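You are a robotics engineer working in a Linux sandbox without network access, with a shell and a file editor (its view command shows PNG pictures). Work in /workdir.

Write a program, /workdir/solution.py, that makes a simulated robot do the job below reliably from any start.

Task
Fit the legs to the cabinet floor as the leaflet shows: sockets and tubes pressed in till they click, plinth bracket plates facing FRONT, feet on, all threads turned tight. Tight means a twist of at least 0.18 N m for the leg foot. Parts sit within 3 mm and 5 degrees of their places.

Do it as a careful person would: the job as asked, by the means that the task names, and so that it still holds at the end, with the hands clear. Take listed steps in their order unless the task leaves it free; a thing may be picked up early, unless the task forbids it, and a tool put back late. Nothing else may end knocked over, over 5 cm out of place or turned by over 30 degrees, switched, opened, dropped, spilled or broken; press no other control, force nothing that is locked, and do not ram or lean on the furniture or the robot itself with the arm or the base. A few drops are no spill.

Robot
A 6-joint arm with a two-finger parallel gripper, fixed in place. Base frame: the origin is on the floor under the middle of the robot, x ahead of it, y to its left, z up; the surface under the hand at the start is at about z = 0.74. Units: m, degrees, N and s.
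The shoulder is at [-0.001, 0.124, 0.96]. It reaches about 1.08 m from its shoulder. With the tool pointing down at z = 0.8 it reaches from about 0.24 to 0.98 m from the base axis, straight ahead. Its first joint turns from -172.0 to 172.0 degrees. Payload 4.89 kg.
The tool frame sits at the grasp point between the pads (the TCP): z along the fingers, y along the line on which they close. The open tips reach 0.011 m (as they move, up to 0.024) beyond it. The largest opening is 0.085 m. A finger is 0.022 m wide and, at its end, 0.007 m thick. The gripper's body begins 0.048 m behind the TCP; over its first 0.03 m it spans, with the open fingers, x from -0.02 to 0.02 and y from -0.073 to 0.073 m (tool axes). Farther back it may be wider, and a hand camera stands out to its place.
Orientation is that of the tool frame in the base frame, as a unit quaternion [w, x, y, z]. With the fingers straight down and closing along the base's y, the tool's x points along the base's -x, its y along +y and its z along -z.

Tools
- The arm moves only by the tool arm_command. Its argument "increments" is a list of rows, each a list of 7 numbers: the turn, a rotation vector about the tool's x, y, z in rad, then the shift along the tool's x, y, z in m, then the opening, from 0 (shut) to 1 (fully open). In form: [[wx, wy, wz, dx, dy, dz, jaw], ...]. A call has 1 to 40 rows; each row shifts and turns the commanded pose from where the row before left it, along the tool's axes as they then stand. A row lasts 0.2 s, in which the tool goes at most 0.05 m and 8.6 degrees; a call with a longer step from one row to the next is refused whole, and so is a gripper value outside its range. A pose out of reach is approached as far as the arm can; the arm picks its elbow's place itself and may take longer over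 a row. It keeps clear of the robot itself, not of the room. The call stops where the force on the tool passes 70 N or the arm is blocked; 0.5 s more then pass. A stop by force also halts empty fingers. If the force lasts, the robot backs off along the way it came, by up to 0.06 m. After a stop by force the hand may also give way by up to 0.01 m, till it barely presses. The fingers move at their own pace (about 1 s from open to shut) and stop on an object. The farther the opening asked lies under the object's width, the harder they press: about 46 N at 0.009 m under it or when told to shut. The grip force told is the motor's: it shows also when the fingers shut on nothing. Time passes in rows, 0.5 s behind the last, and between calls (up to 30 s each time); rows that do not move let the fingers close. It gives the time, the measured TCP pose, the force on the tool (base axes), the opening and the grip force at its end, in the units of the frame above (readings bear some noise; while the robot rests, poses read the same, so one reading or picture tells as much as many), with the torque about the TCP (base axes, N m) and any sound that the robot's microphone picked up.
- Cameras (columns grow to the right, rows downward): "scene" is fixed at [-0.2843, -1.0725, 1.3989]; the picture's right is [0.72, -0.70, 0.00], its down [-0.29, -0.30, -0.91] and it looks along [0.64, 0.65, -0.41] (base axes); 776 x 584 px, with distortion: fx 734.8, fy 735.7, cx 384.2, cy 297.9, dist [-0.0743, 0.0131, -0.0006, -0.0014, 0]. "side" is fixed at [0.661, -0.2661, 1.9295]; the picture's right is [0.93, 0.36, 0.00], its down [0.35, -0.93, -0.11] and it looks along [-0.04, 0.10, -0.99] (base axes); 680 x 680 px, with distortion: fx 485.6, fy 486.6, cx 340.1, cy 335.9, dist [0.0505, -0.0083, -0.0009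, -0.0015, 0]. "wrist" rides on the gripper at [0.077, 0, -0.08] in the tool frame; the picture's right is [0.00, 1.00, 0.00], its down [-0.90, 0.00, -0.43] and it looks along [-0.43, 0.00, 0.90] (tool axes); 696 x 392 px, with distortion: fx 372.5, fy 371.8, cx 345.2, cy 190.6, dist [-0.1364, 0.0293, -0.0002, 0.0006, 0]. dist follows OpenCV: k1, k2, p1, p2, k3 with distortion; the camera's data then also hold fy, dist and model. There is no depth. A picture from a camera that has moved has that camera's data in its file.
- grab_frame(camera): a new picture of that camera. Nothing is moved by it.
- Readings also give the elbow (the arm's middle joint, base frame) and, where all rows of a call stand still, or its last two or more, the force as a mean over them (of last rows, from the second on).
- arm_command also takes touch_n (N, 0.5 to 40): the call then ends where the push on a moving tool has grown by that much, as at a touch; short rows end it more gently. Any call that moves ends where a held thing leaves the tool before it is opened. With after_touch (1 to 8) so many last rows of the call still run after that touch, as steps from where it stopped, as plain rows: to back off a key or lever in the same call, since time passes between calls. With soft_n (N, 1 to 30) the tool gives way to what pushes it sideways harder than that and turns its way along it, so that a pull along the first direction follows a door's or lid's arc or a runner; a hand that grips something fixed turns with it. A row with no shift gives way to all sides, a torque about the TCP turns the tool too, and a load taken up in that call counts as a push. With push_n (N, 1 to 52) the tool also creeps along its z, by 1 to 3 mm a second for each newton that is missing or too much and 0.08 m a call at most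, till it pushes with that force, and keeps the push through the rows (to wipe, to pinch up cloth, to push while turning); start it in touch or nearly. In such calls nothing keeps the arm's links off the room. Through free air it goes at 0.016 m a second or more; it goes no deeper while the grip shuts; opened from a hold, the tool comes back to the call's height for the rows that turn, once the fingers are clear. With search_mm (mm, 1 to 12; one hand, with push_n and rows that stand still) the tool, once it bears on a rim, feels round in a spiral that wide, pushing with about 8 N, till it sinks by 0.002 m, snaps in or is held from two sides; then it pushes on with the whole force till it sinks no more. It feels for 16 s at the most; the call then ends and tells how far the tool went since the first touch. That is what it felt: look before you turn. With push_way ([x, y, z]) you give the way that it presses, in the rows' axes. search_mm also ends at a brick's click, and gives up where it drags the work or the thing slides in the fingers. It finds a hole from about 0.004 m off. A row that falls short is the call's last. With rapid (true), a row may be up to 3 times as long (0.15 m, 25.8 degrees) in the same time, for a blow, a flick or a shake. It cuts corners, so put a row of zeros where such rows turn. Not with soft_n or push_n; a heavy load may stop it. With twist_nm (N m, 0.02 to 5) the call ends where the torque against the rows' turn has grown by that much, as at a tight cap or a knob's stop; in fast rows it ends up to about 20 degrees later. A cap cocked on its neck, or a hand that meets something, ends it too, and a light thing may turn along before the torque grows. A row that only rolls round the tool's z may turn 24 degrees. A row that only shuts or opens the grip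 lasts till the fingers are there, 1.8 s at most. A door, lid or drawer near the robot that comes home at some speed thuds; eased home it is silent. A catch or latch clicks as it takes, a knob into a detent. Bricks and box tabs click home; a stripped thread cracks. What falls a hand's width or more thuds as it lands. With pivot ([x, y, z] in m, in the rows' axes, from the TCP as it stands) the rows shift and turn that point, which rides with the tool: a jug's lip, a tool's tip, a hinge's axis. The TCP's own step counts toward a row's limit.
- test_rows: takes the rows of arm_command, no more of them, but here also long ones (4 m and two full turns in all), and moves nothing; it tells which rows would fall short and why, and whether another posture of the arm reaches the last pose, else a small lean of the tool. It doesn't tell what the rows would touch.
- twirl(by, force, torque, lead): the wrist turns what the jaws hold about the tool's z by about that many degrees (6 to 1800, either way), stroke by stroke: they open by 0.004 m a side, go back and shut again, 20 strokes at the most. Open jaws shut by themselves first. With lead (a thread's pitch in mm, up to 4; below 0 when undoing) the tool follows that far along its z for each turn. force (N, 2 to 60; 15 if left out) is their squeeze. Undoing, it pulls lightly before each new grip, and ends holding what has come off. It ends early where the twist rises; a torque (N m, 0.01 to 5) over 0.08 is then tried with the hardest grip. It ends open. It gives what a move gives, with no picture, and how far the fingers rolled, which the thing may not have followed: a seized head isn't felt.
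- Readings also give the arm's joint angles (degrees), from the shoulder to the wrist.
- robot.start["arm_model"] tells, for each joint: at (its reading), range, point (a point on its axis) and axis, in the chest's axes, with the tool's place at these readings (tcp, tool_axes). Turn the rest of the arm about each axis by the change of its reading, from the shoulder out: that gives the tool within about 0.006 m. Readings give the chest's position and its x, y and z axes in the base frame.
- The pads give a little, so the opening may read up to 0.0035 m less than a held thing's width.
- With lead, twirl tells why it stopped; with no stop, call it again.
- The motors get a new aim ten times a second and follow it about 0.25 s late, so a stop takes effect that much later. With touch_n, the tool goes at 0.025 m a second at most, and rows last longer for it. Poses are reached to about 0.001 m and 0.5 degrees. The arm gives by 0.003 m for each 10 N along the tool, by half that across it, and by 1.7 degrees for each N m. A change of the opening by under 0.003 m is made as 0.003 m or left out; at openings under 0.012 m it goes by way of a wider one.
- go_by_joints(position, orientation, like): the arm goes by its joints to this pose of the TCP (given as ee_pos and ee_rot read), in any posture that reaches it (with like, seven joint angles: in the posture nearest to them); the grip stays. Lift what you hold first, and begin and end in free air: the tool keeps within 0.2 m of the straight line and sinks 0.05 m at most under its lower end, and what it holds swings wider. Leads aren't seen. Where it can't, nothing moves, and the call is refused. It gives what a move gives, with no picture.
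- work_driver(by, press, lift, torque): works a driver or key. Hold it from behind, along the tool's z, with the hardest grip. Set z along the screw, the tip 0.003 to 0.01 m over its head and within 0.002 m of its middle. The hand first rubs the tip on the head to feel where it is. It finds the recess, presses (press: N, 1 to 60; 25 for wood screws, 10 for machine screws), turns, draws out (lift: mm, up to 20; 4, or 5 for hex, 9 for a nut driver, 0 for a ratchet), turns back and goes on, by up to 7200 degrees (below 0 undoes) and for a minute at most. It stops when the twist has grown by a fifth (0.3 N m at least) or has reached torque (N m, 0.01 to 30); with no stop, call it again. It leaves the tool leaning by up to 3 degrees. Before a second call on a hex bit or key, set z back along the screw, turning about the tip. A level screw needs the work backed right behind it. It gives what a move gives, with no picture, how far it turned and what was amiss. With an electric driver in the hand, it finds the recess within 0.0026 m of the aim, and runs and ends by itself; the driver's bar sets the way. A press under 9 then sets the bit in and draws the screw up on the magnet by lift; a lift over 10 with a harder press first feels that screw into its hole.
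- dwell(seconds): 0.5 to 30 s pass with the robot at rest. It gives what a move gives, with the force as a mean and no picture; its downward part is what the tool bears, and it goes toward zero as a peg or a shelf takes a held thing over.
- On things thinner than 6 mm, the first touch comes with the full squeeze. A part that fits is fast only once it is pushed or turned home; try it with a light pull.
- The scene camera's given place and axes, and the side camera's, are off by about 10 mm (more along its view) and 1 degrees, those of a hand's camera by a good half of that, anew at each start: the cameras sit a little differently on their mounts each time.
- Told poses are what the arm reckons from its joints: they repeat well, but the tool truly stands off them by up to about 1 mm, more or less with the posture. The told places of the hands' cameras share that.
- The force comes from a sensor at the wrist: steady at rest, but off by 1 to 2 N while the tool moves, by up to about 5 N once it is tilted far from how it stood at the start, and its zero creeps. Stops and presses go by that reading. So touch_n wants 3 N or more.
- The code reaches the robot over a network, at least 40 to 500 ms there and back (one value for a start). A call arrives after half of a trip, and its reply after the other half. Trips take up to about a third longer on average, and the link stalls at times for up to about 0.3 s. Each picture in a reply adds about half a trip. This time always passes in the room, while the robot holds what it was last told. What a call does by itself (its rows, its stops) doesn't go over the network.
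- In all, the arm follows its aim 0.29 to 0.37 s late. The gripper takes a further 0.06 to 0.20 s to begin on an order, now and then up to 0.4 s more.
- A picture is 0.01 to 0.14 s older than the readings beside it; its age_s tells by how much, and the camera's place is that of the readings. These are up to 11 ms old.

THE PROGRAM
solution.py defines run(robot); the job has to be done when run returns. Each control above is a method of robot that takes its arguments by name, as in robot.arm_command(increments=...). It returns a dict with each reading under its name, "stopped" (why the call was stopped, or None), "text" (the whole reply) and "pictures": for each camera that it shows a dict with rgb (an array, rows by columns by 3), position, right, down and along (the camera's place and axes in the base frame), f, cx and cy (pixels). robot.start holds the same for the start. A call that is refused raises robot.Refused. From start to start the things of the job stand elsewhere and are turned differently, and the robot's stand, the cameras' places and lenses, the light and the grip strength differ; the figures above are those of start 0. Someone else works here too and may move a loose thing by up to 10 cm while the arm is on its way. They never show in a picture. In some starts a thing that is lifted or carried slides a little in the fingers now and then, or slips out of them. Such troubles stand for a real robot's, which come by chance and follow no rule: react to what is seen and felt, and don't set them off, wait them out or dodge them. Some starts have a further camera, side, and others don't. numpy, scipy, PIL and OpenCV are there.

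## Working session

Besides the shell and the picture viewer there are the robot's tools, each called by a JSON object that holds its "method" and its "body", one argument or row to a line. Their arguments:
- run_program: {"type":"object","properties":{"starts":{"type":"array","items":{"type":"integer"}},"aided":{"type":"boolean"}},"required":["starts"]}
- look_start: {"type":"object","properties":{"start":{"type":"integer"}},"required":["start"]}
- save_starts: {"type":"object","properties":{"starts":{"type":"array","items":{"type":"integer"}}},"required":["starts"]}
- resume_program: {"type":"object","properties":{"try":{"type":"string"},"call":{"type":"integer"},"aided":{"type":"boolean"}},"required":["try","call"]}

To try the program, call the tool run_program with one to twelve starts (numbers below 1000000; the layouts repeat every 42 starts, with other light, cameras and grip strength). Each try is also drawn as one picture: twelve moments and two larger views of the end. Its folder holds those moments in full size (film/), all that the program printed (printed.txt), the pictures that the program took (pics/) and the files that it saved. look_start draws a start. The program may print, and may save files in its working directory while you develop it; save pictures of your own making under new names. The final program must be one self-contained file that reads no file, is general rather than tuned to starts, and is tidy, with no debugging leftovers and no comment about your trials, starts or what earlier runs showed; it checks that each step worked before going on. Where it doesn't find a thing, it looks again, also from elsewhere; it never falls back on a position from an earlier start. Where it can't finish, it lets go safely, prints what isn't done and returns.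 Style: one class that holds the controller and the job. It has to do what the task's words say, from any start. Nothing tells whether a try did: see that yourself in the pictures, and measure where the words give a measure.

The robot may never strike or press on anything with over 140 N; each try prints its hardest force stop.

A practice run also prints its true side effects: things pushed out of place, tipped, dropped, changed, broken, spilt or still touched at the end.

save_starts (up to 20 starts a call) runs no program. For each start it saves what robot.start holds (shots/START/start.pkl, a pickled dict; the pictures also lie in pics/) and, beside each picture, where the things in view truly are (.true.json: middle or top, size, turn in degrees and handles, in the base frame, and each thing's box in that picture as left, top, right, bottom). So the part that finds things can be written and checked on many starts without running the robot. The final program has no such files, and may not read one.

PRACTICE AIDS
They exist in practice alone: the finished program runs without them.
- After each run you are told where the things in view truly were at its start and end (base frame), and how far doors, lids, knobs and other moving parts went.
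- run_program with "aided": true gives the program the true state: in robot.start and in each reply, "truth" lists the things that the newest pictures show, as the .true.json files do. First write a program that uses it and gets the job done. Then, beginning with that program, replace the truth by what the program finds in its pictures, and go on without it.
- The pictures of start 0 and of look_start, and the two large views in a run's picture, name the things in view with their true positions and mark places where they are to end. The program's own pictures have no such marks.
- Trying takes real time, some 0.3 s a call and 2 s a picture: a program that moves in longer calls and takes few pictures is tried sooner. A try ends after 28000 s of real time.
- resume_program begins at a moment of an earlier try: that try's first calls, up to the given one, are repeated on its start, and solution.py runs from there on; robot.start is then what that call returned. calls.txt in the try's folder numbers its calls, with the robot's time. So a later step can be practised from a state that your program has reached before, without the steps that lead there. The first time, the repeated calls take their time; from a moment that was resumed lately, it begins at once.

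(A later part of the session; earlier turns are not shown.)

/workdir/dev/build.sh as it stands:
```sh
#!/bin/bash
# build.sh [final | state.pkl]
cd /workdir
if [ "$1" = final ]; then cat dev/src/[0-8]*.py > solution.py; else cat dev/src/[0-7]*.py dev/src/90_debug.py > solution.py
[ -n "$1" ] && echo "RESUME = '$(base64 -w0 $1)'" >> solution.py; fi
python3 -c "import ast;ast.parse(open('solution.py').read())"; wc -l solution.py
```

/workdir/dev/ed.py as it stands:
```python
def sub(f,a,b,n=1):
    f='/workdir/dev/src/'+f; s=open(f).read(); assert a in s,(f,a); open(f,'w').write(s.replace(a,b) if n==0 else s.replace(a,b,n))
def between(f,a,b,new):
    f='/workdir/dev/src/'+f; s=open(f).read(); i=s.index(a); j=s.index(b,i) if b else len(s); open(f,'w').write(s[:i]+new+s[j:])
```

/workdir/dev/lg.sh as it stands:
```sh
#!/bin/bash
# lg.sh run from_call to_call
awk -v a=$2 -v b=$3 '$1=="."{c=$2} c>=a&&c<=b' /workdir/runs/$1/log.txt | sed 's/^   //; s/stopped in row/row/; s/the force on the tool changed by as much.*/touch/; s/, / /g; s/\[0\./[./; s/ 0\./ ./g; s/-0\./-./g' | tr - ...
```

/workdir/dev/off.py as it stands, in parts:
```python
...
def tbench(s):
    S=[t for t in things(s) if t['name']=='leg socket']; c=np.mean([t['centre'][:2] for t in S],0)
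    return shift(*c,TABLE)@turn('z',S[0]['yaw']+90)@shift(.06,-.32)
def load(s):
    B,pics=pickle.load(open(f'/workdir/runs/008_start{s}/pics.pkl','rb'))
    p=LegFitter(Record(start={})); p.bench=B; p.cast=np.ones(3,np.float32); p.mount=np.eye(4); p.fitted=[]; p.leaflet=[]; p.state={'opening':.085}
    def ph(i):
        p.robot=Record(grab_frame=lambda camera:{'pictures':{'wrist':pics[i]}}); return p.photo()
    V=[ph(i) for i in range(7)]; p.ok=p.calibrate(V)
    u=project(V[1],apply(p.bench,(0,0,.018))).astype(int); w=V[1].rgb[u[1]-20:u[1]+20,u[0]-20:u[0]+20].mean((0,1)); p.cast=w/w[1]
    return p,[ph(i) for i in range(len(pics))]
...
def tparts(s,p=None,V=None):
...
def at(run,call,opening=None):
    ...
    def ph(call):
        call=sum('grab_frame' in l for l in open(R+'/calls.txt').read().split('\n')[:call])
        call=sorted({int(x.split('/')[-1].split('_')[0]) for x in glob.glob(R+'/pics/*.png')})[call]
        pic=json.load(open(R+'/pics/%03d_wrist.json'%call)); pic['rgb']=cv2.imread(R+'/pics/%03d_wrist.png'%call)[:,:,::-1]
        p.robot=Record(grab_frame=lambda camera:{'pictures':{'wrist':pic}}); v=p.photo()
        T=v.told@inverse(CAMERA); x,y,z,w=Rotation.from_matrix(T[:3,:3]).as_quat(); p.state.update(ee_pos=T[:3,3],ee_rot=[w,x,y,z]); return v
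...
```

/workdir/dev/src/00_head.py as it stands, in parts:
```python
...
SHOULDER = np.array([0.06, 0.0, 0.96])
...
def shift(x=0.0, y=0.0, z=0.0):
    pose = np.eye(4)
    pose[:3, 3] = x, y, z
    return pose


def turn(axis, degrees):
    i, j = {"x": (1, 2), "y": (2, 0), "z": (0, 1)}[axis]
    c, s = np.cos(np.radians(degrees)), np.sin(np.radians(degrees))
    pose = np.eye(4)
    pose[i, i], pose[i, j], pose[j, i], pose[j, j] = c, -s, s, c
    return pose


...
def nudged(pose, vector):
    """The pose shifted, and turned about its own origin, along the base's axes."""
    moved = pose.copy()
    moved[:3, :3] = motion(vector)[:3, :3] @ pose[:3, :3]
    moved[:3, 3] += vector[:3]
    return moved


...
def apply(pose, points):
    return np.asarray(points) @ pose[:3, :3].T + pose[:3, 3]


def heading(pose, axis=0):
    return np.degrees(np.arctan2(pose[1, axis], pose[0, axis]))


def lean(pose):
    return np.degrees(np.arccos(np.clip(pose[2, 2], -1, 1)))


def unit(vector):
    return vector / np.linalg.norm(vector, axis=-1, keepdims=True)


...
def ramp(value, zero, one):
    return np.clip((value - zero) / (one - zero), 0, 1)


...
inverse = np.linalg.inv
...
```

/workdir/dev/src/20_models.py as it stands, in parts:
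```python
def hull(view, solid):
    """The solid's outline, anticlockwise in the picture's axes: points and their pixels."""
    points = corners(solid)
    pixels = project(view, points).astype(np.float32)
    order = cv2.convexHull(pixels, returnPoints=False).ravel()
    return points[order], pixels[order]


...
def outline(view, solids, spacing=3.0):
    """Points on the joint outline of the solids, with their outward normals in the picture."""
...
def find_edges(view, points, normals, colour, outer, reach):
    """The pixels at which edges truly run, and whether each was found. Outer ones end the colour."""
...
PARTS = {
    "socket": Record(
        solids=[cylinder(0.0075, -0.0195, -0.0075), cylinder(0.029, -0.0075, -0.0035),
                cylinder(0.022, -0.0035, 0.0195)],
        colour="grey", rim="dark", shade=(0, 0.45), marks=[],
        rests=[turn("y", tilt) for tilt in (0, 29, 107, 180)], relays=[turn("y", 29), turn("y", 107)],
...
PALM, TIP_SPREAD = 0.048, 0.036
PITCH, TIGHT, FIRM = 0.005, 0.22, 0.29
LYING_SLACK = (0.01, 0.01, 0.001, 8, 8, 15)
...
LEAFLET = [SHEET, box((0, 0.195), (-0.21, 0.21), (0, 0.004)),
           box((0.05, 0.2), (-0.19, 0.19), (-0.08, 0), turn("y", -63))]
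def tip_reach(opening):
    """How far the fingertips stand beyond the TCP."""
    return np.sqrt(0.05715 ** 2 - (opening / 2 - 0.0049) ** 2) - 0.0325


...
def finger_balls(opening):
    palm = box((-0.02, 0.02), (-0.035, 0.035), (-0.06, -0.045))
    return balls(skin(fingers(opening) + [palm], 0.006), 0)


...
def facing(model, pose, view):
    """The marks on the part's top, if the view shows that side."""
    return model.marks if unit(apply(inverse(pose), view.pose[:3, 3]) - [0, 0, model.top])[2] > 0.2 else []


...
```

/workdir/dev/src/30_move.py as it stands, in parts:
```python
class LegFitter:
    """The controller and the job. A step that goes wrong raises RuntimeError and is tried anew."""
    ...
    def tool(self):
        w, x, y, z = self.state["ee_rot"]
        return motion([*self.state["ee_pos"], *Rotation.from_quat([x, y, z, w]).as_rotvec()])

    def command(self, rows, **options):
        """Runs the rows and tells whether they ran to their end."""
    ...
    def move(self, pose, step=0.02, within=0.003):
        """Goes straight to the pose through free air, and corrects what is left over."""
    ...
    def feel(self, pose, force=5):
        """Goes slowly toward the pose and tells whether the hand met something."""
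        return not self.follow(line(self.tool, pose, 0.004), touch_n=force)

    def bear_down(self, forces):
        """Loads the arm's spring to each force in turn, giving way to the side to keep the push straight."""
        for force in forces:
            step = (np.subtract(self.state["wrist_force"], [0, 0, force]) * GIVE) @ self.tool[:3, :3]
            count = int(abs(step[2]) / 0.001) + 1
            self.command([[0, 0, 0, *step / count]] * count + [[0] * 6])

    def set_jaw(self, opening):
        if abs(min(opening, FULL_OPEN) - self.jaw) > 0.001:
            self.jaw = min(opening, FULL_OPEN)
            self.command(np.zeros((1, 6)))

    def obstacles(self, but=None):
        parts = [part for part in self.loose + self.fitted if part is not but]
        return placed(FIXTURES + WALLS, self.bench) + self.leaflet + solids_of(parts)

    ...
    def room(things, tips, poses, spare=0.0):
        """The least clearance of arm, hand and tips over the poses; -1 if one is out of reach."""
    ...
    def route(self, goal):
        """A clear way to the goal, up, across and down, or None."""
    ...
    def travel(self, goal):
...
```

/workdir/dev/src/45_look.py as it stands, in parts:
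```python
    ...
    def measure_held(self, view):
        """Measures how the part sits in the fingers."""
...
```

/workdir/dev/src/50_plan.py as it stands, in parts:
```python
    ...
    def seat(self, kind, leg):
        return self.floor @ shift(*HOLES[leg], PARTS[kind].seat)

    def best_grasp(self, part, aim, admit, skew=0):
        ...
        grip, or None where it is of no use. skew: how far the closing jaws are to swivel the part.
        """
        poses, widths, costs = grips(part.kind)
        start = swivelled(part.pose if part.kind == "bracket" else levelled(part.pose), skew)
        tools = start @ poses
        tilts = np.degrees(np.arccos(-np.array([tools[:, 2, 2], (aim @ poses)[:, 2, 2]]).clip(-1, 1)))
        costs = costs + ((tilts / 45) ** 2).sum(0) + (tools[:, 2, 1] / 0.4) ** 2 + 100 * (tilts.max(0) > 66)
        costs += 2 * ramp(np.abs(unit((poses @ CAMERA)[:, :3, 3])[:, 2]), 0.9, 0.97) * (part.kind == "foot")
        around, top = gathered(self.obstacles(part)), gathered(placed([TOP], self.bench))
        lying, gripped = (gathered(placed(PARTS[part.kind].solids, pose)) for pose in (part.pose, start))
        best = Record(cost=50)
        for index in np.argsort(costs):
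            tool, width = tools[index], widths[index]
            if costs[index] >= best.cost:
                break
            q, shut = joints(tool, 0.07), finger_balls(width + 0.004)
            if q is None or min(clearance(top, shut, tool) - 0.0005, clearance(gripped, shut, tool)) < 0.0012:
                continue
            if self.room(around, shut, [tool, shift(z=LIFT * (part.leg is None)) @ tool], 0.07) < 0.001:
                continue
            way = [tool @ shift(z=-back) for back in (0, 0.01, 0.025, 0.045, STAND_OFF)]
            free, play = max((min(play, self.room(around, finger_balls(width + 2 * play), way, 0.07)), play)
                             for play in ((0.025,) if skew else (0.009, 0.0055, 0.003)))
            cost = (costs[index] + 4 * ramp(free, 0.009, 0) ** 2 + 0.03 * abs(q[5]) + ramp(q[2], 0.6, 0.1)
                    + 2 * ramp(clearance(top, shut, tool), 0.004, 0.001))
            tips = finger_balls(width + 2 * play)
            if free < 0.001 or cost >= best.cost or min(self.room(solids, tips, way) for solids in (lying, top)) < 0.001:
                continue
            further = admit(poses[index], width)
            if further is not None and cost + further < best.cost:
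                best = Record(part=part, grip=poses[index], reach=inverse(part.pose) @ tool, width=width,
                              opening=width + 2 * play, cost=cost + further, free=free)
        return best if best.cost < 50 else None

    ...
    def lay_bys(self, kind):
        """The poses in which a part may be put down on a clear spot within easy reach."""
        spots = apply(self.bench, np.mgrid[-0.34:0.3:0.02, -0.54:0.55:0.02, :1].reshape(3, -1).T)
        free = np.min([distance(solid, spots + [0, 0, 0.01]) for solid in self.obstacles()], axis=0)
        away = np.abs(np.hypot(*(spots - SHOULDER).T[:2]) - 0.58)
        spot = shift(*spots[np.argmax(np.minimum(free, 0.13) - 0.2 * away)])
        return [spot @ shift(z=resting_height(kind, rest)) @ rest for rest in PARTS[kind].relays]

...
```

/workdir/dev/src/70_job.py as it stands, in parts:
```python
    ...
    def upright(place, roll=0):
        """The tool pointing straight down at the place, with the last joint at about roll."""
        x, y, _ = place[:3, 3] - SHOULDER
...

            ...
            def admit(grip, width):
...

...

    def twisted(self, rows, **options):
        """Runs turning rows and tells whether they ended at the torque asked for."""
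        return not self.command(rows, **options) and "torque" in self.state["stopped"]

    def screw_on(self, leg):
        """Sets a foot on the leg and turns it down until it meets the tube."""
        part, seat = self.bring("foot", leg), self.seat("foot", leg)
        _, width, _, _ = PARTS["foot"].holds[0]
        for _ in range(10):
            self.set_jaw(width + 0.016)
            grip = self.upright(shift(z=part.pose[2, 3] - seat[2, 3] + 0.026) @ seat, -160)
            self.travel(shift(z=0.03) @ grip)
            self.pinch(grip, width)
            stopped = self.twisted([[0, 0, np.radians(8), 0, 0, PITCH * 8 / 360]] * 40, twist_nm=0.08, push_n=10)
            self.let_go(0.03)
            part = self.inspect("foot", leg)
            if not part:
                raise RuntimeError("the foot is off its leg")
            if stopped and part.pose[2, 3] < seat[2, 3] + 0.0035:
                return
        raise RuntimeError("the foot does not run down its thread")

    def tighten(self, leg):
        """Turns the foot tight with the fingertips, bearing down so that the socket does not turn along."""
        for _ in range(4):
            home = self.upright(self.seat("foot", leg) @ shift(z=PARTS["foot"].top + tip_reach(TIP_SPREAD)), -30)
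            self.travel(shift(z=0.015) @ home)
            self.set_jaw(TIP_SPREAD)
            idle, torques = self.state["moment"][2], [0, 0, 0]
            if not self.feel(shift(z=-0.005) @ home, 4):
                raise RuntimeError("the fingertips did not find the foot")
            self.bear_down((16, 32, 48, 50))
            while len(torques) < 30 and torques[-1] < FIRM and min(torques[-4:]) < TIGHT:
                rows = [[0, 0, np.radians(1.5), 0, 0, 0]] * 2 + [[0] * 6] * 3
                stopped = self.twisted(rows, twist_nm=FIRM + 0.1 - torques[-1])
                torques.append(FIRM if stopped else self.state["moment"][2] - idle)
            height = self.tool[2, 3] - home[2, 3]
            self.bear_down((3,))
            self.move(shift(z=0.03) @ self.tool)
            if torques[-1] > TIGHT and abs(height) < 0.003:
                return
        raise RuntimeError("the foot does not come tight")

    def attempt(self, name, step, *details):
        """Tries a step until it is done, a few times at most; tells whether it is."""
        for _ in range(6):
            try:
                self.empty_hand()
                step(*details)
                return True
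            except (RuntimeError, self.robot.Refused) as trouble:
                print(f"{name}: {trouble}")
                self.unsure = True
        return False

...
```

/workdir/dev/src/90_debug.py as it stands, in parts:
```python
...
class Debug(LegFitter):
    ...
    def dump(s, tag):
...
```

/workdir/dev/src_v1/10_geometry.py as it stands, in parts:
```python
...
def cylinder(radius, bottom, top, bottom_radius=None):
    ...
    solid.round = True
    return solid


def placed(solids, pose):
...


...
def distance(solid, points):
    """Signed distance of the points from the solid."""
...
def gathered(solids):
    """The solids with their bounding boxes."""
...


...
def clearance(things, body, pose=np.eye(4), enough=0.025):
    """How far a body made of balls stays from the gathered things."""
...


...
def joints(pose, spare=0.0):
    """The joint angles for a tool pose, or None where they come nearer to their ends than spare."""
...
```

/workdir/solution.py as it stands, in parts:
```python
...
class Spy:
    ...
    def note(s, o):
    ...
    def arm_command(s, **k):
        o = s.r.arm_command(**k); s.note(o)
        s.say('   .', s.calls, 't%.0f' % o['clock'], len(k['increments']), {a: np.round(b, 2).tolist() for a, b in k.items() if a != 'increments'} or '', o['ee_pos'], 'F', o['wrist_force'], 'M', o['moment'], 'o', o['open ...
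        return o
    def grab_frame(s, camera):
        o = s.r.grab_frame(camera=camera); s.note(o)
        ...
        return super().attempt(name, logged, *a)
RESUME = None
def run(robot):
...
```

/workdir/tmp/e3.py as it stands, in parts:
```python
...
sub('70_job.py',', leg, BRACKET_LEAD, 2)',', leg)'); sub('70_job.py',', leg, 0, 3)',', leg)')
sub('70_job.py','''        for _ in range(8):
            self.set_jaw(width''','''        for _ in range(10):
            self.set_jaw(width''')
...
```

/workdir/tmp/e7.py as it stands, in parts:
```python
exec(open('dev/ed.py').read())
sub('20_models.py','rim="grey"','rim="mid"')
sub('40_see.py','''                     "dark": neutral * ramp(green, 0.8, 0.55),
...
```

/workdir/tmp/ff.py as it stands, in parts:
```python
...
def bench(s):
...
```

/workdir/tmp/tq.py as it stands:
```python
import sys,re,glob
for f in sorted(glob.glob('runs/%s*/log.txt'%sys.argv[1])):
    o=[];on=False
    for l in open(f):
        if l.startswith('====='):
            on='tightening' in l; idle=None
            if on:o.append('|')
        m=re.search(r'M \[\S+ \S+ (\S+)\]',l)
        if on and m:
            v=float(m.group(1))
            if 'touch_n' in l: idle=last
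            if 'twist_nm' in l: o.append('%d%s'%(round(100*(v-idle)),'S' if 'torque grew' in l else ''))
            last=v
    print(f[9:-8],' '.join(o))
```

```bash
cd /workdir && cat tmp/t2.out | tail -4 | cut -c1-220; python3 tmp/tq.py 014 | head -12 | cut -c1-200; cat > tmp/e8.py <<'E'
exec(open('dev/ed.py').read())
between('70_job','    def tighten(self, leg):','    def attempt(','''    def wring(self, leg, degrees, torque):
        """Turns the foot slowly with the fingertips, bearing down so that the socket does not turn along.

        Tells whether the torque was reached with the foot down in its place.
        """
        home = self.upright(self.seat("foot", leg) @ shift(z=PARTS["foot"].top + tip_reach(TIP_SPREAD)), -30)
        self.travel(shift(z=0.015) @ home)
        self.set_jaw(TIP_SPREAD)
        if not self.feel(shift(z=-0.005) @ home, 4):
            raise RuntimeError("the fingertips did not find the foot")
        self.bear_down((16, 32, 48, 50))
        stopped = self.twisted(degrees, 1.5, twist_nm=torque)
        height = self.tool[2, 3] - home[2, 3]
        self.bear_down((3,))
        self.move(shift(z=0.03) @ self.tool)
        return stopped and abs(height) < 0.003

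    def tighten(self, leg):
        """Turns the foot till it is tight, and makes sure with a second, firmer turn."""
        if not any(self.wring(leg, 60, TIGHT) and self.wring(leg, 24, FIRM) for _ in range(8)):
            raise RuntimeError("the foot does not come tight")

''')
between('70_job','    def twisted(self','    def screw_on(','''    def twisted(self, degrees, pace, **options):
        """Turns the tool down the thread, pace degrees a row; tells whether it ended at the torque asked for."""
        rows = [[0, 0, np.radians(pace), 0, 0, PITCH * pace / 360]] * int(degrees / pace)
        return not self.command(rows, **options) and "torque" in self.state["stopped"]

''')
sub('70_job','self.twisted([[0, 0, np.radians(8), 0, 0, PITCH * 8 / 360]] * 40, twist_nm=0.08, push_n=10)','self.twisted(320, 8, twist_nm=0.08, push_n=10)')
sub('70_job','''        for _ in range(6):
            try:''','''        for _ in range(8):
            try:''')
sub('20_models','PITCH, TIGHT, FIRM = 0.005, 0.22, 0.29','PITCH, TIGHT, FIRM = 0.005, 0.22, 0.28')
# planner
sub('50_plan','''        around, top = gathered(self.obstacles(part))''','''        costs += abs(skew) / 5 * ramp(np.abs((poses @ shift(z=0.012))[:, 2, 3]), 0.012, 0.034)
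        around, top = gathered(self.obstacles(part))''')
sub('50_plan','''            cost = (costs[index] + 4 * ramp(free, 0.009, 0) ** 2 + 0.03 * abs(q[5]) + ramp(q[2], 0.6, 0.1)
                    + 2 * ramp(clearance(top, shut, tool), 0.004, 0.001))
            tips = finger_balls(width + 2 * play)
            if free < 0.001 or cost >= best.cost or min(self.room(solids, tips, way) for solids in (lying, top)) < 0.001:
                continue
            further = admit(poses[index], width)
            if further is not None and cost + further < best.cost:''','''            if free < 0.001:
                continue
            cost = (costs[index] + 4 * ramp(free, 0.009, 0) ** 2 + 2 * ramp(clearance(top, shut, tool), 0.004, 0.001)
                    + 0.03 * abs(q[5]) + 2 * ramp(min(q[2], joints(way[-1])[2]), 0.6, 0.2))
            tips = finger_balls(width + 2 * play)
            if cost >= best.cost or min(self.room(solids, tips, way) for solids in (lying, top)) < 0.001:
                continue
            further = admit(poses[index], width)
            if further is not None and cost + further < best.cost and self.route(way[-1]):''')
sub('50_plan','''        free = np.min([distance(solid, spots + [0, 0, 0.01]) for solid in self.obstacles()], axis=0)
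        away = np.abs(np.hypot(*(spots - SHOULDER).T[:2]) - 0.58)
        spot = shift(*spots[np.argmax(np.minimum(free, 0.13) - 0.2 * away)])''','''        low, high = (np.min([distance(solid, spots + [0, 0, z]) for solid in self.obstacles()], 0) for z in (0.01, 0.3))
        away = np.abs(np.hypot(*(spots - SHOULDER).T[:2]) - 0.58)
        spot = shift(*spots[np.argmax(np.minimum(low, 0.12) + 0.5 * np.minimum(high, 0.3) - 0.2 * away)])''')
E
python3 tmp/e8.py; cat dev/ed.py; cat > tmp/lb.py <<'E'
exec(open('dev/off.py').read())
for s in range(30):
    p=LegFitter(Record(start={})); p.bench=tbench(s); p.floor=p.bench@shift(z=.018)
    p.leaflet=placed(LEAFLET,p.bench@shift(.21,-.03)); p.loose=[q for q in tparts(s) if q.kind!='socket']
    x=p.lay_bys('tube')[0][:3,3]
    print(s,(p.bench[:2,3]*1e3).astype(int),int(heading(p.bench)),(apply(inverse(p.bench),x)[:2]*1e3).round(),'r%.2f'%np.hypot(*(x-SHOULDER)[:2]),'f%.3f'%min(distance(o,x[None]*[1,1,0]+[0,0,.75])[0] for o in p.obstacles()),end=' | ')
E
python3 tmp/lb.py
```

```text
26 L 8s t2534/0.0 t2642/0.0 s1793/0.0 s1700/0.0 s1603/0.0 s1518/0.0 t1135/0.0 t884/0.0 f388/0.0
26 R 6s b1831/0.0 b1862/0.0 f1372/0.0 f1287/0.0 s1082/0.0 s1048/0.0 s1025/0.0 s1023/0.0 f973/0.0 f845/0.0
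29 L 7s t2690/0.0 s1644/0.0 s1540/0.0 s1519/0.0 s1324/0.0 t1227/0.0 t1052/0.0 t929/0.0
29 R 7s b1467/0.0 b1453/0.0 s1159/0.0 BAD[-3. -0.  0.]0 s1168/0.0 s1146/0.0 f1122/0.0 s1105/0.0 BAD[-4. -0.  0.]0 f1071/0.0 f1078/0.0 f996/0.0
start10 | 15 14 16 15 18 17 15 2S | 11 13 14 16 13 13 15 16 18 5S | 3 2 3 4 4 3 4 4 4 3 2 3 -3 3 2 4 4 4 4 3 3 6 4 4 4 4 3 4 7 9 13 14 14 13 13 11 13 12 -2S | 16 14 16 14 15 18 14 13 -1S
start11 | 11 13 14 14 14 15 13 16 16 3S | 2 14 17 18 20 20 17 4S | 13 15 16 16 16 17 5S | 13 13 16 15 15 18 18 18 7S
start13 
start17 | 11 15 17 14 15 18 17 19 19 2S | 13 14 16 17 16 18 19 16 18 0S | -4 3 3 3 1 2 3 3 3 3 2 2 1 3 3 2 2 3 4 3 2 3 2 4 2 2 2 3 0 4 6 5 5 4 6 5 5 6 5 6 5 2 6 4 7 4 -1 6 7 7 5 4 6 3 10 14 12 13 14 1
start2 | 11 12 11 13 12 12 15 13 15 -2S | 9 9 13 23 12 14 15 14 15 1S | 11 12 14 15 15 13 17 17 17 2S | 10 12 13 14 13 15 14 15 16 1S
start21 | 12 13 15 13 13 15 17 16 17 4S | 14 17 15 15 14 20 -3S | 12 14 15 16 15 17 16 19 3S | -2 -6 14 12 12 15 14 15 16 15 2S
start5 | 8 12 11 13 14 13 14 15 14 0S | 15 15 16 16 17 17 0S | 16 17 16 18 14 18 8S | 13 13 15 16 16 16 -1S
start8 | 14 14 17 15 15 15 1S | 11 10 14 15 12 12 -2S | 9 10 19 14 14 15 13 14 15 14 -4S | 12 13 13 15 12 14 14 14 18 -1S
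def sub(f,a,b,n=1):
    f='/workdir/dev/src/'+f; s=open(f).read(); assert a in s,(f,a); open(f,'w').write(s.replace(a,b) if n==0 else s.replace(a,b,n))
def between(f,a,b,new):
    f='/workdir/dev/src/'+f; s=open(f).read(); i=s.index(a); j=s.index(b,i) if b else len(s); open(f,'w').write(s[:i]+new+s[j:])
0 [ 665 -200] 0 [-340. -320.] r0.58 f0.139 | 1 [665 -99] 0 [-280. -380.] r0.58 f0.135 | 2 [ 665 -200] 0 [-340. -320.] r0.58 f0.156 | 3 [540 399] 45 [-300.  540.] r0.58 f0.140 | 4 [540 399] 45 [-300.  540.] r0.58 f0.140 | 5 [540 399] 45 [-300.  540.] r0.58 f0.140 | 6 [576 505] 45 [-280.  380.] r0.58 f0.135 | 7 [611 328] 45 [-320. -340.] r0.58 f0.147 | 8 [665 -99] 0 [-340. -420.] r0.58 f0.179 | 9 [540 399] 45 [-300.  540.] r0.58 f0.140 | 10 [505 576] 45 [-280.  280.] r0.58 f0.135 | 11 [540 399] 45 [-300.  540.] r0.58 f0.140 | 12 [540 399] 45 [-300.  540.] r0.58 f0.140 | 13 [665   0] 0 [-280. -480.] r0.58 f0.136 | 14 [ 665 -200] 0 [-340. -320.] r0.58 f0.174 | 15 [ 665 -200] 0 [-340. -320.] r0.58 f0.132 | 16 [470 540] 45 [-340.  380.] r0.58 f0.195 | 17 [540 540] 45 [-320.  380.] r0.58 f0.175 | 18 [665   0] 0 [-280.  480.] r0.58 f0.154 | 19 [470 540] 45 [-280. -520.] r0.58 f0.141 | 20 [505 505] 45 [-320.  420.] r0.58 f0.176 | 21 [434 576] 45 [-320.  320.] r0.58 f0.175 | 22 [540 470] 45 [-340.  480.] r0.58 f0.200 | 23 [611 328] 45 [-320. -340.] r0.58 f0.133 | 24 [665 -99] 0 [-340. -420.] r0.58 f0.134 | 25 [540 470] 45 [-340.  480.] r0.58 f0.200 | 26 [505 434] 45 [-280. -460.] r0.58 f0.146 | 27 [399 540] 45 [-300.  340.] r0.58 f0.155 | 28 [470 540] 45 [-260. -500.] r0.58 f0.149 | 29 [682 258] 45 [-120.  540.] r0.58 f0.135 | Traceback (most recent call last):
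  File "/workdir/tmp/e8.py", line 2, in <module>
    between('70_job','    def tighten(self, leg):','    def attempt(','''    def wring(self, leg, degrees, torque):
    ~~~~~~~^^^^^^^^^^^^^^^^^^^^^^^^^^^^^^^^^^^^^^^^^^^^^^^^^^^^^^^^^^^^^^^^^^^^^^^^^^^^^^^^^^^^^^^^^^^^^^^^^^^^^^^^
            """Turns the foot slowly with the fingertips, bearing down so that the socket does not turn along.
            ^^^^^^^^^^^^^^^^^^^^^^^^^^^^^^^^^^^^^^^^^^^^^^^^^^^^^^^^^^^^^^^^^^^^^^^^^^^^^^^^^^^^^^^^^^^^^^^^^^
    ...<19 lines>...
    
    
    ''')
    ^^^^
  File "<string>", line 4, in between
FileNotFoundError: [Errno 2] No such file or directory: '/workdir/dev/src/70_job'
```

```bash
cd /workdir && sed -i "s#'/workdir/dev/src/'+f;#'/workdir/dev/src/'+f.replace('.py','')+'.py';#" dev/ed.py && python3 tmp/e8.py && python3 tmp/lb.py | sed 's/\[[^]]*\] [0-9]* \[/[/g; s/\. / /g; s/\.\]/]/g' ; echo; cat tmp/ang.py; python3 - <<'E'
exec(open('/workdir/dev/ed.py').read())
sub('90_debug','''        return o
    def grab_frame''','''        if WATCH: s.note(s.r.grab_frame(camera='scene'))
        return o
    def grab_frame''')
sub('90_debug','RESUME = None','RESUME = WATCH = None')
E
dev/build.sh runs/014_start21/s0346_step.pkl; echo "WATCH=True" >> solution.py
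```

```text
0 [-340 -320] r0.58 f0.139 | 1 [-340 -420] r0.58 f0.196 | 2 [-340 -320] r0.58 f0.156 | 3 [-280  380] r0.47 f0.135 | 4 [-340 -500] r0.63 f0.120 | 5 [-340 -460] r0.59 f0.156 | 6 [-280  380] r0.58 f0.135 | 7 [-340 -340] r0.57 f0.164 | 8 [-340 -420] r0.58 f0.179 | 9 [-280  380] r0.47 f0.135 | 10 [-280  280] r0.58 f0.135 | 11 [-320 -440] r0.58 f0.159 | 12 [-320 -440] r0.58 f0.169 | 13 [-340 -520] r0.58 f0.205 | 14 [-340 -320] r0.58 f0.174 | 15 [-340 -300] r0.57 f0.143 | 16 [-340  380] r0.58 f0.195 | 17 [-320  380] r0.58 f0.175 | 18 [-340 -520] r0.58 f0.171 | 19 [-340  380] r0.58 f0.195 | 20 [-340 -520] r0.58 f0.191 | 21 [-320  320] r0.58 f0.175 | 22 [-340 -500] r0.61 f0.158 | 23 [-340 -340] r0.57 f0.152 | 24 [-340 -440] r0.60 f0.153 | 25 [-340 -460] r0.57 f0.162 | 26 [-280 -460] r0.58 f0.146 | 27 [-300  340] r0.58 f0.155 | 28 [-260 -500] r0.58 f0.149 | 29 [-340 -240] r0.57 f0.128 | 
import sys,re,glob
for f in sorted(glob.glob('runs/%s*/log.txt'%sys.argv[1])):
    d={};n=0
    for l in open(f):
        if not l.startswith(('inspect foot','tight')): continue
        a=re.search(r"'foot', [\d.]+, (-?[\d.]+)",l); t=re.search(r"'tube', [\d.]+, (-?[\d.]+)",l)
        if l.startswith('tight'): leg=n; n+=1
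        else: leg=int(l.split()[2])
        if a and t: d.setdefault(leg,[]).append(float(a.group(1))-float(t.group(1)))
    print(f[9:-8],[int(sum((a-b+10)%360-10 for a,b in zip(r,r[1:]))) for r in d.values()],'CRACK' if 'crack' in open(f).read() else '')
1457 solution.py
```

{"method": "resume_program", "body": {
  "try": "014_start21",
  "call": 346,
  "aided": true
}}

```text
start 21: the program ran to its end; ended at 2289 s after 685 calls; force stops 1, the hardest at 70 N; side effects: none; picture: runs/015_start21/film.png
truly, at the start (base frame, m): plinth bracket middle [0.783, 0.432, 0.749], turned -33.0 degrees; plinth bracket middle [0.841, 0.342, 0.749], turned -142.0 degrees; leg socket middle [0.103, 0.76, 0.773], turned -45.0 degrees; leg tube middle [0.304, 0.827, 0.787], turned -39.0 degrees; leg foot middle [0.718, 0.231, 0.764], turned -79.0 degrees; leg socket middle [0.166, 0.824, 0.773], turned -45.0 degrees; leg tube middle [0.196, 0.916, 0.757], turned 140.0 degrees; leg foot middle [0.64, 0.456, 0.759], turned -34.0 degrees; leg socket middle [0.166, 0.696, 0.773], turned -45.0 degrees; leg tube middle [0.456, 0.933, 0.787], turned -78.0 degrees; leg foot middle [0.635, 0.15, 0.759], turned -169.0 degrees; leg socket middle [0.23, 0.76, 0.773], turned -45.0 degrees; leg tube middle [0.348, 0.87, 0.787], turned -22.0 degrees; leg foot middle [0.479, 0.274, 0.764], turned -22.0 degrees; cabinet floor middle [0.435, 0.576, 0.749], turned -45.0 degrees
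truly, at the end (base frame, m): plinth bracket middle [0.28, 0.61, 0.794], turned -44.0 degrees; plinth bracket middle [0.471, 0.422, 0.794], turned -46.0 degrees; leg socket middle [0.403, 0.736, 0.765], turned -40.0 degrees; leg tube middle [0.403, 0.736, 0.811], turned -38.0 degrees; leg foot middle [0.595, 0.546, 0.86], turned -69.0 degrees; leg socket middle [0.595, 0.546, 0.765], turned -52.0 degrees; leg tube middle [0.476, 0.425, 0.811], turned -166.0 degrees; leg foot middle [0.476, 0.426, 0.86], turned -70.0 degrees; leg socket middle [0.283, 0.615, 0.765], turned -42.0 degrees; leg tube middle [0.283, 0.615, 0.811], turned -82.0 degrees; leg foot middle [0.283, 0.615, 0.86], turned -25.0 degrees; leg socket middle [0.476, 0.425, 0.766], turned -43.0 degrees; leg tube middle [0.595, 0.546, 0.811], turned -28.0 degrees; leg foot middle [0.403, 0.736, 0.86], turned -9.0 degrees; cabinet floor middle [0.436, 0.577, 0.749], turned -45.0 degrees
All four legs are fitted.
real 2055 s, clock 2288, calls 685
```

```bash
cd /workdir; grep -E 'BRACKET|=====|TROUBLE|^tight|limit' runs/015_start21/log.txt | cut -c1-200; python3 tmp/ang.py 015
```

```text
===== rear left foot call 0
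BRACKET 1 [0.279, 0.611, 0.794] None -> -42.0
BRACKET 1 [0.471, 0.42, 0.794] None -> -43.0
===== rear right foot call 99
===== front left foot call 196
BRACKET 228 [0.279, 0.611, 0.795] -42.0 -> -36.0
===== front right foot call 318
BRACKET 339 [0.471, 0.422, 0.795] -43.0 -> -57.0
BRACKET 371 [0.47, 0.421, 0.795] -57.0 -> -49.0
===== tightening the rear left foot call 459
tight [('sock', 0.765, -40.0, 0), ('tube', 0.811, -38.0, 0), ('foot', 0.86, -10.0, 0)]
===== tightening the rear right foot call 497
tight [('foot', 0.86, -69.0, 0), ('sock', 0.765, -52.0, 0), ('tube', 0.811, -28.0, 0)]
===== tightening the front left foot call 553
tight [('th b', 0.794, -35.0, 0), ('sock', 0.765, -43.0, 0), ('tube', 0.811, -82.0, 0), ('foot', 0.86, -25.0, 0)]
===== tightening the front right foot call 589
BRACKET 620 [0.469, 0.421, 0.794] -49.0 -> -54.0
tight [('th b', 0.794, -54.0, 0), ('tube', 0.811, -166.0, 0), ('foot', 0.86, -70.0, 0), ('sock', 0.765, -43.0, 0)]
===== checking the front left bracket call 625
BRACKET 642 [0.28, 0.61, 0.794] -36.0 -> -44.0
===== checking the front right bracket call 655
BRACKET 670 [0.471, 0.422, 0.794] -54.0 -> -46.0
===== withdrawing call 683
start21 [1071, 1069, 1071, 1068] 
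```

```bash
cd /workdir && dev/lg.sh 015_start21 326 345 150; dev/lg.sh 015_start21 222 229 150; grep -n twist_nm runs/015_start21/log.txt | tail -10 | sed 's/stopped in row/row/' | awk '{print $2,$4,$6,$18,$23,$24}' ; grep -c . runs/015_start21/log.txt; grep -i 'force on the tool passed' runs/015_start21/log.txt runs/014_start21/log.txt| cut -c1-200
```

```text
. 326 t1634 19 {touch_n: 6} [.6523 .4718 .7753] F [-.6 -.1 .2] M [0.01 -.07 .05] o .0728 .1   
. 328 t1637 1  [.6523 .4718 .7757] F [-.5 -.4 .2] M [0.07 -.06 .03] o .0519 40.5   
. 330 t1639 6  [.6521 .4719 .8051] F [-.2 -1.0 -.9] M [0.12 -.01 -.04] o .0519 40.8   
. 332 t1649 40  [.4692 .4231 .9885] F [1.8 -1.4 1.5] M [0.03 .34 .23] o .0519 39.9   
. 334 t1652 4  [.4696 .423 .9452] F [1.3 -1.1 2.1] M [-.02 .36 .18] o .0519 41.1   
held foot [1.0 -.8 -1.5] 3.3 [.76] like .97 ERR [-3.2 -2.6 2.1] tilt 3/1
floor [.4 .2] .33 .0 ERR [0.3 .4 .0] tilt 0/0 yaw .3
. 337 t1654 3  [.4724 .4239 .9455] F [1.4 -1.7 1.6] M [0.07 .34 .22] o .0519 40.9   
BRACKET 339 [.471 .422 .795] -43.0 -> -57.0
. 339 t1658 13 {touch_n: 5} [.4715 .424 .902] F [1.6 -.3 -4.6] M [0.24 .2 .19] o .0517 40.1  row 13: touch
. 341 t1661 2 {touch_n: 8} [.4719 .4248 .9021] F [-.2 -2.4 3.0] M [0.08 .27 .19] o .0517 40.0  row 2: touch
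. 343 t1663 2 {touch_n: 14} [.4716 .425 .902] F [0.3 -2.2 2.2] M [0.13 .23 .21] o .0517 40.2  row 2: touch
. 345 t1681 2 {push_n: 12 search_mm: 4 push_way: [.73 -.0 .68]} [0.4717 .4236 .9021] F [1.1 -.6 9.7] M [0.15 .19 .22] o .0517 40.0   
. 223 t1408 3  [.2805 .6126 .9277] F [0.5 -.6 .5] M [0.02 .1 .02] o .0539 41.0   
. 225 t1411 4  [.2819 .6123 .9463] F [0.0 -.9 .7] M [0.04 .06 .01] o .0539 41.2   
held foot [.5 .1 -.1] .3 [0.72] like .97 ERR [-1.4 -2.0 2.1] tilt 1/1
floor [.3 -.1] .27 1.0 ERR [0.4 .1 .0] tilt 0/0 yaw .3
BRACKET 228 [.279 .611 .795] -42.0 -> -36.0
. 228 t1416 13 {touch_n: 5} [.281 .6126 .9026] F [0.4 -.6 1.6] M [0.01 .07 .04] o .0539 41.2  row 13: touch
. t1903 {'twist_nm': [0.15, 41.0 row
. t1938 {'twist_nm': -0.02] 3: the
. t1964 {'twist_nm': 0.04] 3: the
. t1998 {'twist_nm': 0.09]  
. t2032 {'twist_nm': -0.05] 16: the
. t2058 {'twist_nm': 0.04] 5: the
. t2085 {'twist_nm': 0.03] 4: the
. t2112 {'twist_nm': 0.04] 4: the
. t2138 {'twist_nm': 0.04] 5: the
. t2163 {'twist_nm': 0.03] 7: the
420
runs/014_start21/log.txt:   . 55 t164 7  [0.4035, 0.7365, 0.7847] F [-0.4, -1.6, 1.8] M [0.24, 0.17, 0.02] o 0.0431 40.6 snap stopped in row 5: the force on the tool passed its limit at 70 N (the  
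```

```bash
cd /workdir && cat > tmp/he.py <<'E'
import sys,re,glob,numpy as np
S={}
for f in sorted(sum((glob.glob('runs/%s*/log.txt'%a) for a in sys.argv[1:]),[])):
    L=open(f).read().split('\n'); 
    for i,l in enumerate(L):
        if l.startswith('plan'): pl=l
        m=re.match(r'held (\w+).*\[([^\]]*)\] like.*ERR \[(.*)\] tilt (\d+)/(\d+)',l)
        if not m: continue
        nxt=[]
        for k in L[i+1:i+12]:
            if k.startswith(('held','inspect','TROUBLE','stock')): break
            nxt.append(k)
        if not any('touch_n' in k for k in nxt): continue
        e=np.array(eval(m.group(3)))
        S.setdefault(m.group(1),[]).append((f[5:-8],L[i-1].split()[1],np.hypot(*e[:2]),e[2],any('search' in k for k in nxt),sum('touch_n' in k for k in nxt),re.search(r'tilt (\S+)',pl).group(1),re.search(r' w(\d+)',pl).group(1)))
for k,v in S.items():
    print(k,len(v),'xy mean %.1f max %.1f z %.1f'%(np.mean([x[2] for x in v]),max(x[2] for x in v),np.mean([x[3] for x in v])),'search',sum(x[4] for x in v))
    print('  ',' '.join('%s:%s %.1f/%.1f%s%d t%s w%s;'%(x[0][2:3]+x[0][9:],x[1],x[2],x[3],' S' if x[4] else ' ',x[5],x[6],x[7]) for x in v if x[2]>1.9 or x[4]))
E
python3 tmp/he.py 014 015
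```

```text
socket 32 xy mean 0.7 max 1.5 z 0.1 search 1
   417:66 0.6/0.5 S3 t0/0 w44;
tube 39 xy mean 1.1 max 3.7 z 0.3 search 0
   411:235 3.7/-0.9 1 t0/89 w34; 413:180 2.3/0.1 2 t0/0 w34; 413:235 2.2/-0.9 1 t0/89 w34; 413:306 2.2/-0.7 1 t0/89 w34; 417:316 2.2/0.7 1 t39/50 w34; 48:160 2.1/0.4 2 t0/0 w34;
bracket 14 xy mean 1.2 max 1.6 z 0.9 search 0
   
foot 39 xy mean 1.3 max 4.1 z 1.3 search 10
   410:787 2.2/1.7 3 t35/30 w54; 42:487 2.4/1.6 S3 t20/19 w54; 421:478 1.5/1.5 S3 t35/30 w54; 421:487 2.5/1.5 S3 t35/30 w54; 421:551 4.0/2.4 S3 t20/50 w54; 421:560 2.7/2.2 S3 t20/50 w54; 421:568 1.9/1.8 S3 t20/50 w54; 521:208 1.8/2.1 S3 t35/30 w54; 521:225 2.4/2.1 S3 t35/30 w54; 521:334 4.1/2.1 S3 t20/50 w54; 521:351 2.9/2.3 S3 t20/50 w54;
```

```bash
cd /workdir && cat > tmp/hf.py <<'E'
exec(open('dev/off.py').read())
ims=[]
for r,c in (('014_start21',552),('014_start21',488),('014_start2',488),('014_start10',788)):
    im=cv2.imread(f'runs/{r}/d{c:04d}_held.jpg'); ims.append(cv2.resize(im[60:330,195:495],None,fx=2,fy=2,interpolation=cv2.INTER_CUBIC))
cv2.imwrite('tmp/m.png',np.vstack([np.hstack(ims[:2]),np.hstack(ims[2:])]))
E
python3 tmp/hf.py; grep -h 'held foot' runs/014_start21/log.txt runs/014_start5/log.txt runs/014_start11/log.txt
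```

```text
held foot [2.0, -0.2, -1.5] 0.4 [0.99] like 0.94 ERR [-0.0, 0.1, 0.9] tilt 0/0
held foot [1.1, -0.0, -1.8] 0.1 [0.96] like 0.82 ERR [0.3, 0.4, 0.2] tilt 1/1
held foot [1.4, -0.4, -1.0] 0.6 [0.71] like 0.97 ERR [-0.4, -1.4, 1.5] tilt 1/0
held foot [0.3, 0.3, -0.3] 0.2 [0.69, 0.69, 0.72] like 0.97 ERR [-1.6, -1.9, 1.5] tilt 0/1
held foot [0.0, 0.3, 0.4] 0.0 [0.71] like 0.97 ERR [-0.8, -1.6, 1.9] tilt 0/1
held foot [1.4, -0.5, -2.4] 3.6 [0.75] like 0.97 ERR [-3.1, -2.6, 2.4] tilt 4/0
held foot [-0.4, -0.3, 0.5] 0.1 [0.77] like 0.98 ERR [-2.4, -1.3, 2.2] tilt 0/3
held foot [-1.0, 0.4, 1.7] 0.3 [0.64, 0.67, 0.34, 0.64, 0.66, 0.48, 0.31, 0.36, 0.53, 0.5, 0.5, 0.53, 0.51, 0.53] like 0.98 ERR [-1.4, -1.3, 1.8] tilt 0/1
held foot [0.6, -0.2, -0.3] 0.2 [0.93] like 0.96 ERR [-0.7, -0.3, 1.3] tilt 1/1
held foot [0.6, -0.2, -1.7] 0.0 [0.94] like 0.85 ERR [-0.8, -0.8, 1.4] tilt 0/0
held foot [0.7, -0.1, -0.0] 0.6 [0.94] like 0.91 ERR [-0.7, -0.6, 1.1] tilt 1/1
held foot [1.4, -0.4, 0.2] 0.5 [0.92] like 0.86 ERR [-1.3, -0.5, 1.4] tilt 1/1
held foot [0.5, 0.1, -0.9] 0.2 [0.97] like 0.95 ERR [0.1, -0.1, 0.6] tilt 1/1
held foot [0.5, 0.3, -1.3] 0.4 [0.89] like 0.89 ERR [-0.2, -0.2, 1.0] tilt 0/0
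held foot [0.5, 0.1, -0.8] 0.4 [0.82] like 0.96 ERR [-0.4, 0.1, 1.1] tilt 1/0
held foot [-0.3, 0.3, -1.3] 0.5 [0.97] like 0.83 ERR [0.9, 0.5, 0.9] tilt 0/0
```

View /workdir/tmp/m.png

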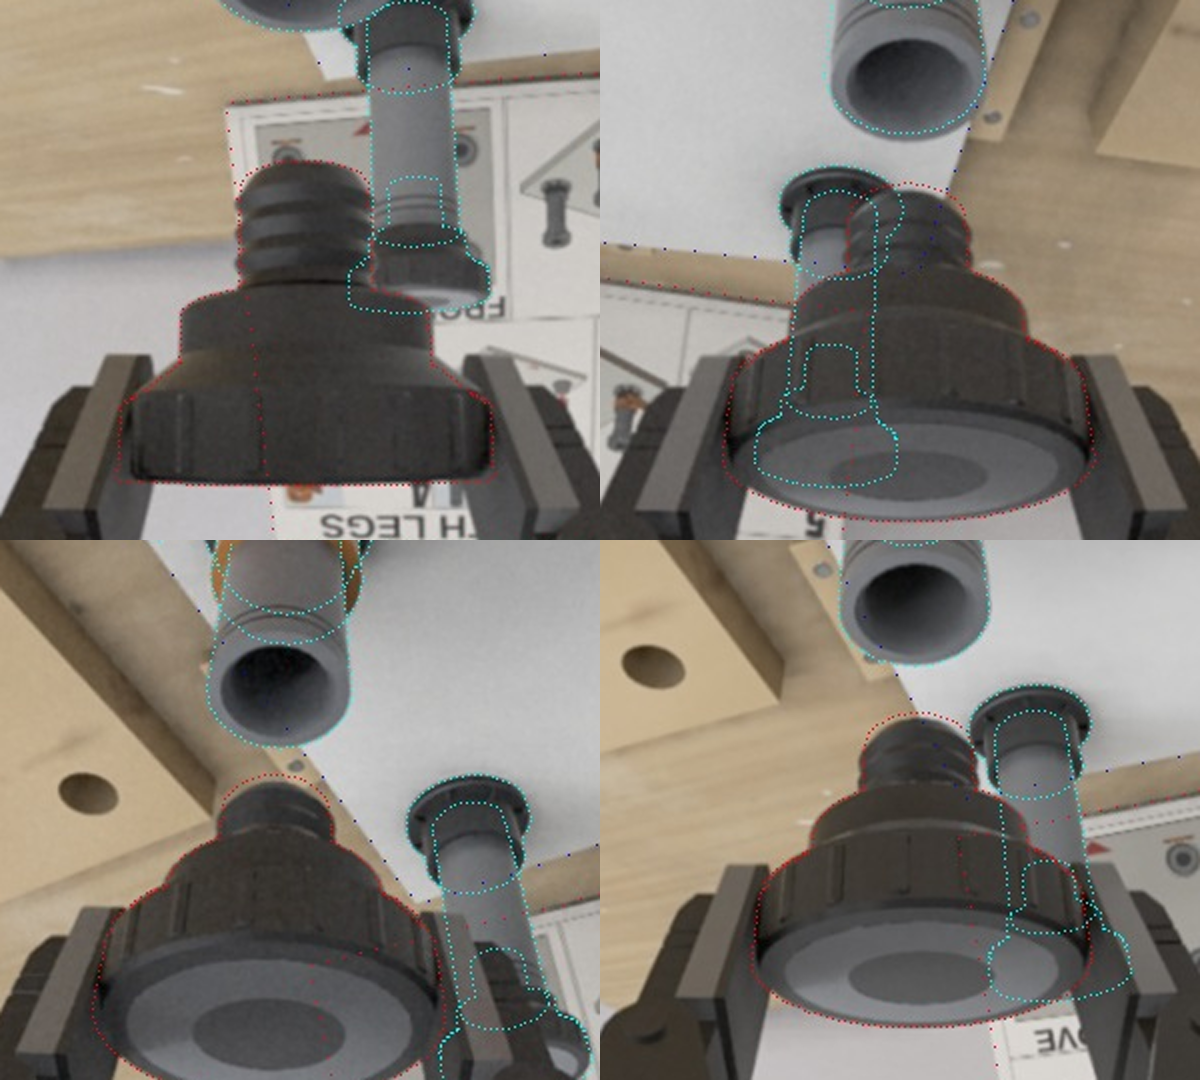

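```bash
cd /workdir && cat > tmp/hs.py <<'E'
# collects held views with the true place of the part
exec(open('dev/off.py').read())
import re
out=[]
for f in sorted(glob.glob('runs/01[34]*/log.txt')):
    r=f[5:-8]; L=open(f).read().split('\n')
    for i,l in enumerate(L):
        if l.startswith('plan'): pl=l
        m=re.match(r'held (foot).*\[([^\]]*)\] like.*ERR \[(.*)\] tilt (\d+)/(\d+)',l)
        if not m or int(m.group(5))>4: continue
        c=int(L[i-1].split()[1])+1 if L[i-1].startswith('   .') else int(L[i-1].split()[1])
        p=at(r,c); v=p.ph(c); T=p.tool; w=int(re.search(r' w(\d+)',pl).group(1))/1e3
        if w!=.054: continue
        P=shift(*apply(T,(0,0,tip_reach(w)-.012)))@shift(z=-.018)
        p.held=Record(kind='foot',pose=inverse(T)@P,width=w)
        try: p.measure_held(v)
        except RuntimeError: continue
        est=T@p.held.pose; true=est[:3,3]-np.array(eval(m.group(3)))/1e3
        out.append((r,c,v,T,est,true,int(m.group(5)))); print(r[2:3]+r[9:],c,int(180-lean(T)),end=' | ')
pickle.dump(out,open('tmp/hs.pkl','wb'))
E
python3 tmp/hs.py; cat > tmp/hp.py <<'E'
exec(open('dev/off.py').read())
D=pickle.load(open('tmp/hs.pkl','rb'))
D=[d for i,d in enumerate(D) if 180-lean(d[3])>8 or i%4==0]
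names='r0 z1 r1 z2 r2 z3 r3 z4 r4 z5 r5 m1 m2 z0 z6'.split()
x0=np.array([8.5,-22,10.5,-2,19,6,26.5,12.2,27,22.6,25.5,22,12,-24,24])
def model(x):
    r0,z1,r1,z2,r2,z3,r3,z4,r4,z5,r5,m1,m2,z0,z6=x/1e3
    return [cylinder(r1,z0,z1,r0),cylinder(r1,z1,z2),cylinder(r2,z2,z3),cylinder(r3,z3,z4,r2),cylinder(r4,z4,z5),cylinder(r5,z5,z6,r4)],[cylinder(m1,z6,z6),cylinder(m2,z6,z6)]
def sd(v,solids,P,px):
    out=[]
    for s in placed(solids,P):
        h=hull(v,s)[1].astype(float); n=unit((np.roll(h,-1,0)-h)[:,::-1]*[1,-1]+1e-12); out.append((px@n.T-(h*n).sum(1)).max(1))
    return np.min(out,0)
x=x0.copy(); poses=[d[4] for d in D]
for it in range(3):
    S,M=model(x); E=[]
    for d,P in zip(D,poses):
        v=d[2]; e=[]
        for k,sh in enumerate([S]+([[m] for m in M] if facing(PARTS['foot'],P,v) else [])):
            pts,n=outline(v,placed(sh,P)); px,ok=find_edges(v,pts,n,'dark',len(pts)*(k==0),4 if it==0 else 2.5); e.append(px[ok])
        E.append(e)
    def res(i,x,y):
        S,M=model(x); P=nudged(poses[i],np.r_[y[:3]/1e3,np.radians(y[3:]),0]); v=D[i][2]
        return np.concatenate([.5*sd(v,sh,P,px) for sh,px in zip([S,[M[0]],[M[1]]],E[i])]+[(P[:3,3]-D[i][5])/.0007*.4,P[:2,2]/np.radians(1+D[i][6])*.4])
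    Y=np.zeros((len(D),5))
    for k in range(4):
        n=len(x)+5*len(D); H=np.zeros((n,n)); g=np.zeros(n)
        for i in range(len(D)):
            r=res(i,x,Y[i]); J=np.array([(res(i,x+.02*a,Y[i])-r)/.02 for a in np.eye(len(x))]+[(res(i,x,Y[i]+.02*a)-r)/.02 for a in np.eye(5)]).T
            w=1/(1+(r/.4)**2); w[-5:]=6; ix=np.r_[:len(x),len(x)+5*i:len(x)+5*i+5]
            H[np.ix_(ix,ix)]+=J.T*w@J; g[ix]+=J.T*w@r
        pw=np.r_[np.ones(13)*2,500,500]; H[range(15),range(15)]+=pw; g[:15]+=pw*(x-x0)
        s=-np.linalg.solve(H,g); x=x+s[:15]; Y+=s[15:].reshape(-1,5)
    poses=[nudged(P,np.r_[y[:3]/1e3,np.radians(y[3:]),0]) for P,y in zip(poses,Y)]
    print(dict(zip(names,x.round(1).tolist())))
print(np.round([(P[:3,3]-d[5])@d[3][:3,:3]*1e3 for P,d in zip(poses,D)],1).T)
E
time python3 tmp/hp.py
```

```text
30 384 0 | 30 446 0 | 30 510 0 | 30 562 20 | 31 342 0 | 31 395 0 | 31 448 0 | 31 501 30 | 33 419 0 | 33 472 0 | 33 534 0 | 33 587 0 | 410 623 0 | 410 678 0 | 410 733 0 | 410 788 30 | 411 317 0 | 411 369 9 | 411 421 20 | 411 529 0 | 417 407 0 | 417 459 0 | 417 512 0 | 417 564 0 | 42 300 0 | 42 353 0 | 42 405 0 | 42 488 19 | 421 354 0 | 421 417 0 | 421 479 29 | 421 488 29 | 421 496 29 | 421 552 50 | 421 561 46 | 421 569 46 | 45 362 0 | 45 414 0 | 45 466 0 | 45 528 0 | 48 348 0 | 48 426 0 | 48 482 10 | 48 534 29 | {'r0': 9.2, 'z1': -20.6, 'r1': 11.3, 'z2': -1.4, 'r2': 19.9, 'z3': 5.9, 'r3': 26.6, 'z4': 11.7, 'r4': 27.0, 'z5': 22.9, 'r5': 25.6, 'm1': 22.1, 'm2': 11.9, 'z0': -24.0, 'z6': 24.1}
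{'r0': 9.1, 'z1': -20.3, 'r1': 11.4, 'z2': -1.4, 'r2': 20.0, 'z3': 5.9, 'r3': 26.7, 'z4': 11.7, 'r4': 27.0, 'z5': 22.9, 'r5': 25.7, 'm1': 22.1, 'm2': 12.0, 'z0': -24.0, 'z6': 24.1}
{'r0': 9.1, 'z1': -20.3, 'r1': 11.4, 'z2': -1.4, 'r2': 20.0, 'z3': 5.9, 'r3': 26.8, 'z4': 11.7, 'r4': 27.0, 'z5': 22.8, 'r5': 25.7, 'm1': 22.2, 'm2': 12.0, 'z0': -24.0, 'z6': 24.1}
[[ 0.3  0.5 -0.6 -0.6 -0.9 -0.3  0.1 -0.3 -0.4 -0.9 -1.  -0.   0.1 -0.3
  -0.6  0.5 -0.5 -0.3 -0.4 -0.3 -0.1 -0.2  0.  -0.6]
 [ 0.   0.3 -1.2 -1.6 -0.3 -0.2 -0.2 -0.2 -0.1  0.1 -0.2  1.   1.5  0.1
  -0.5  0.2 -0.4 -0.6  0.2 -0.4 -0.1  0.6  0.6  0.6]
 [-0.2 -0.4 -0.1 -0.4 -0.8 -0.3 -0.5 -0.2 -0.3  0.  -0.9 -0.1 -0.5 -0.5
   0.1 -0.6 -0.4 -0.3 -0.1 -0.4 -0.4 -0.3 -0.  -0.6]]
real	0m7.331s
user	0m7.241s
sys	0m0.251s
```

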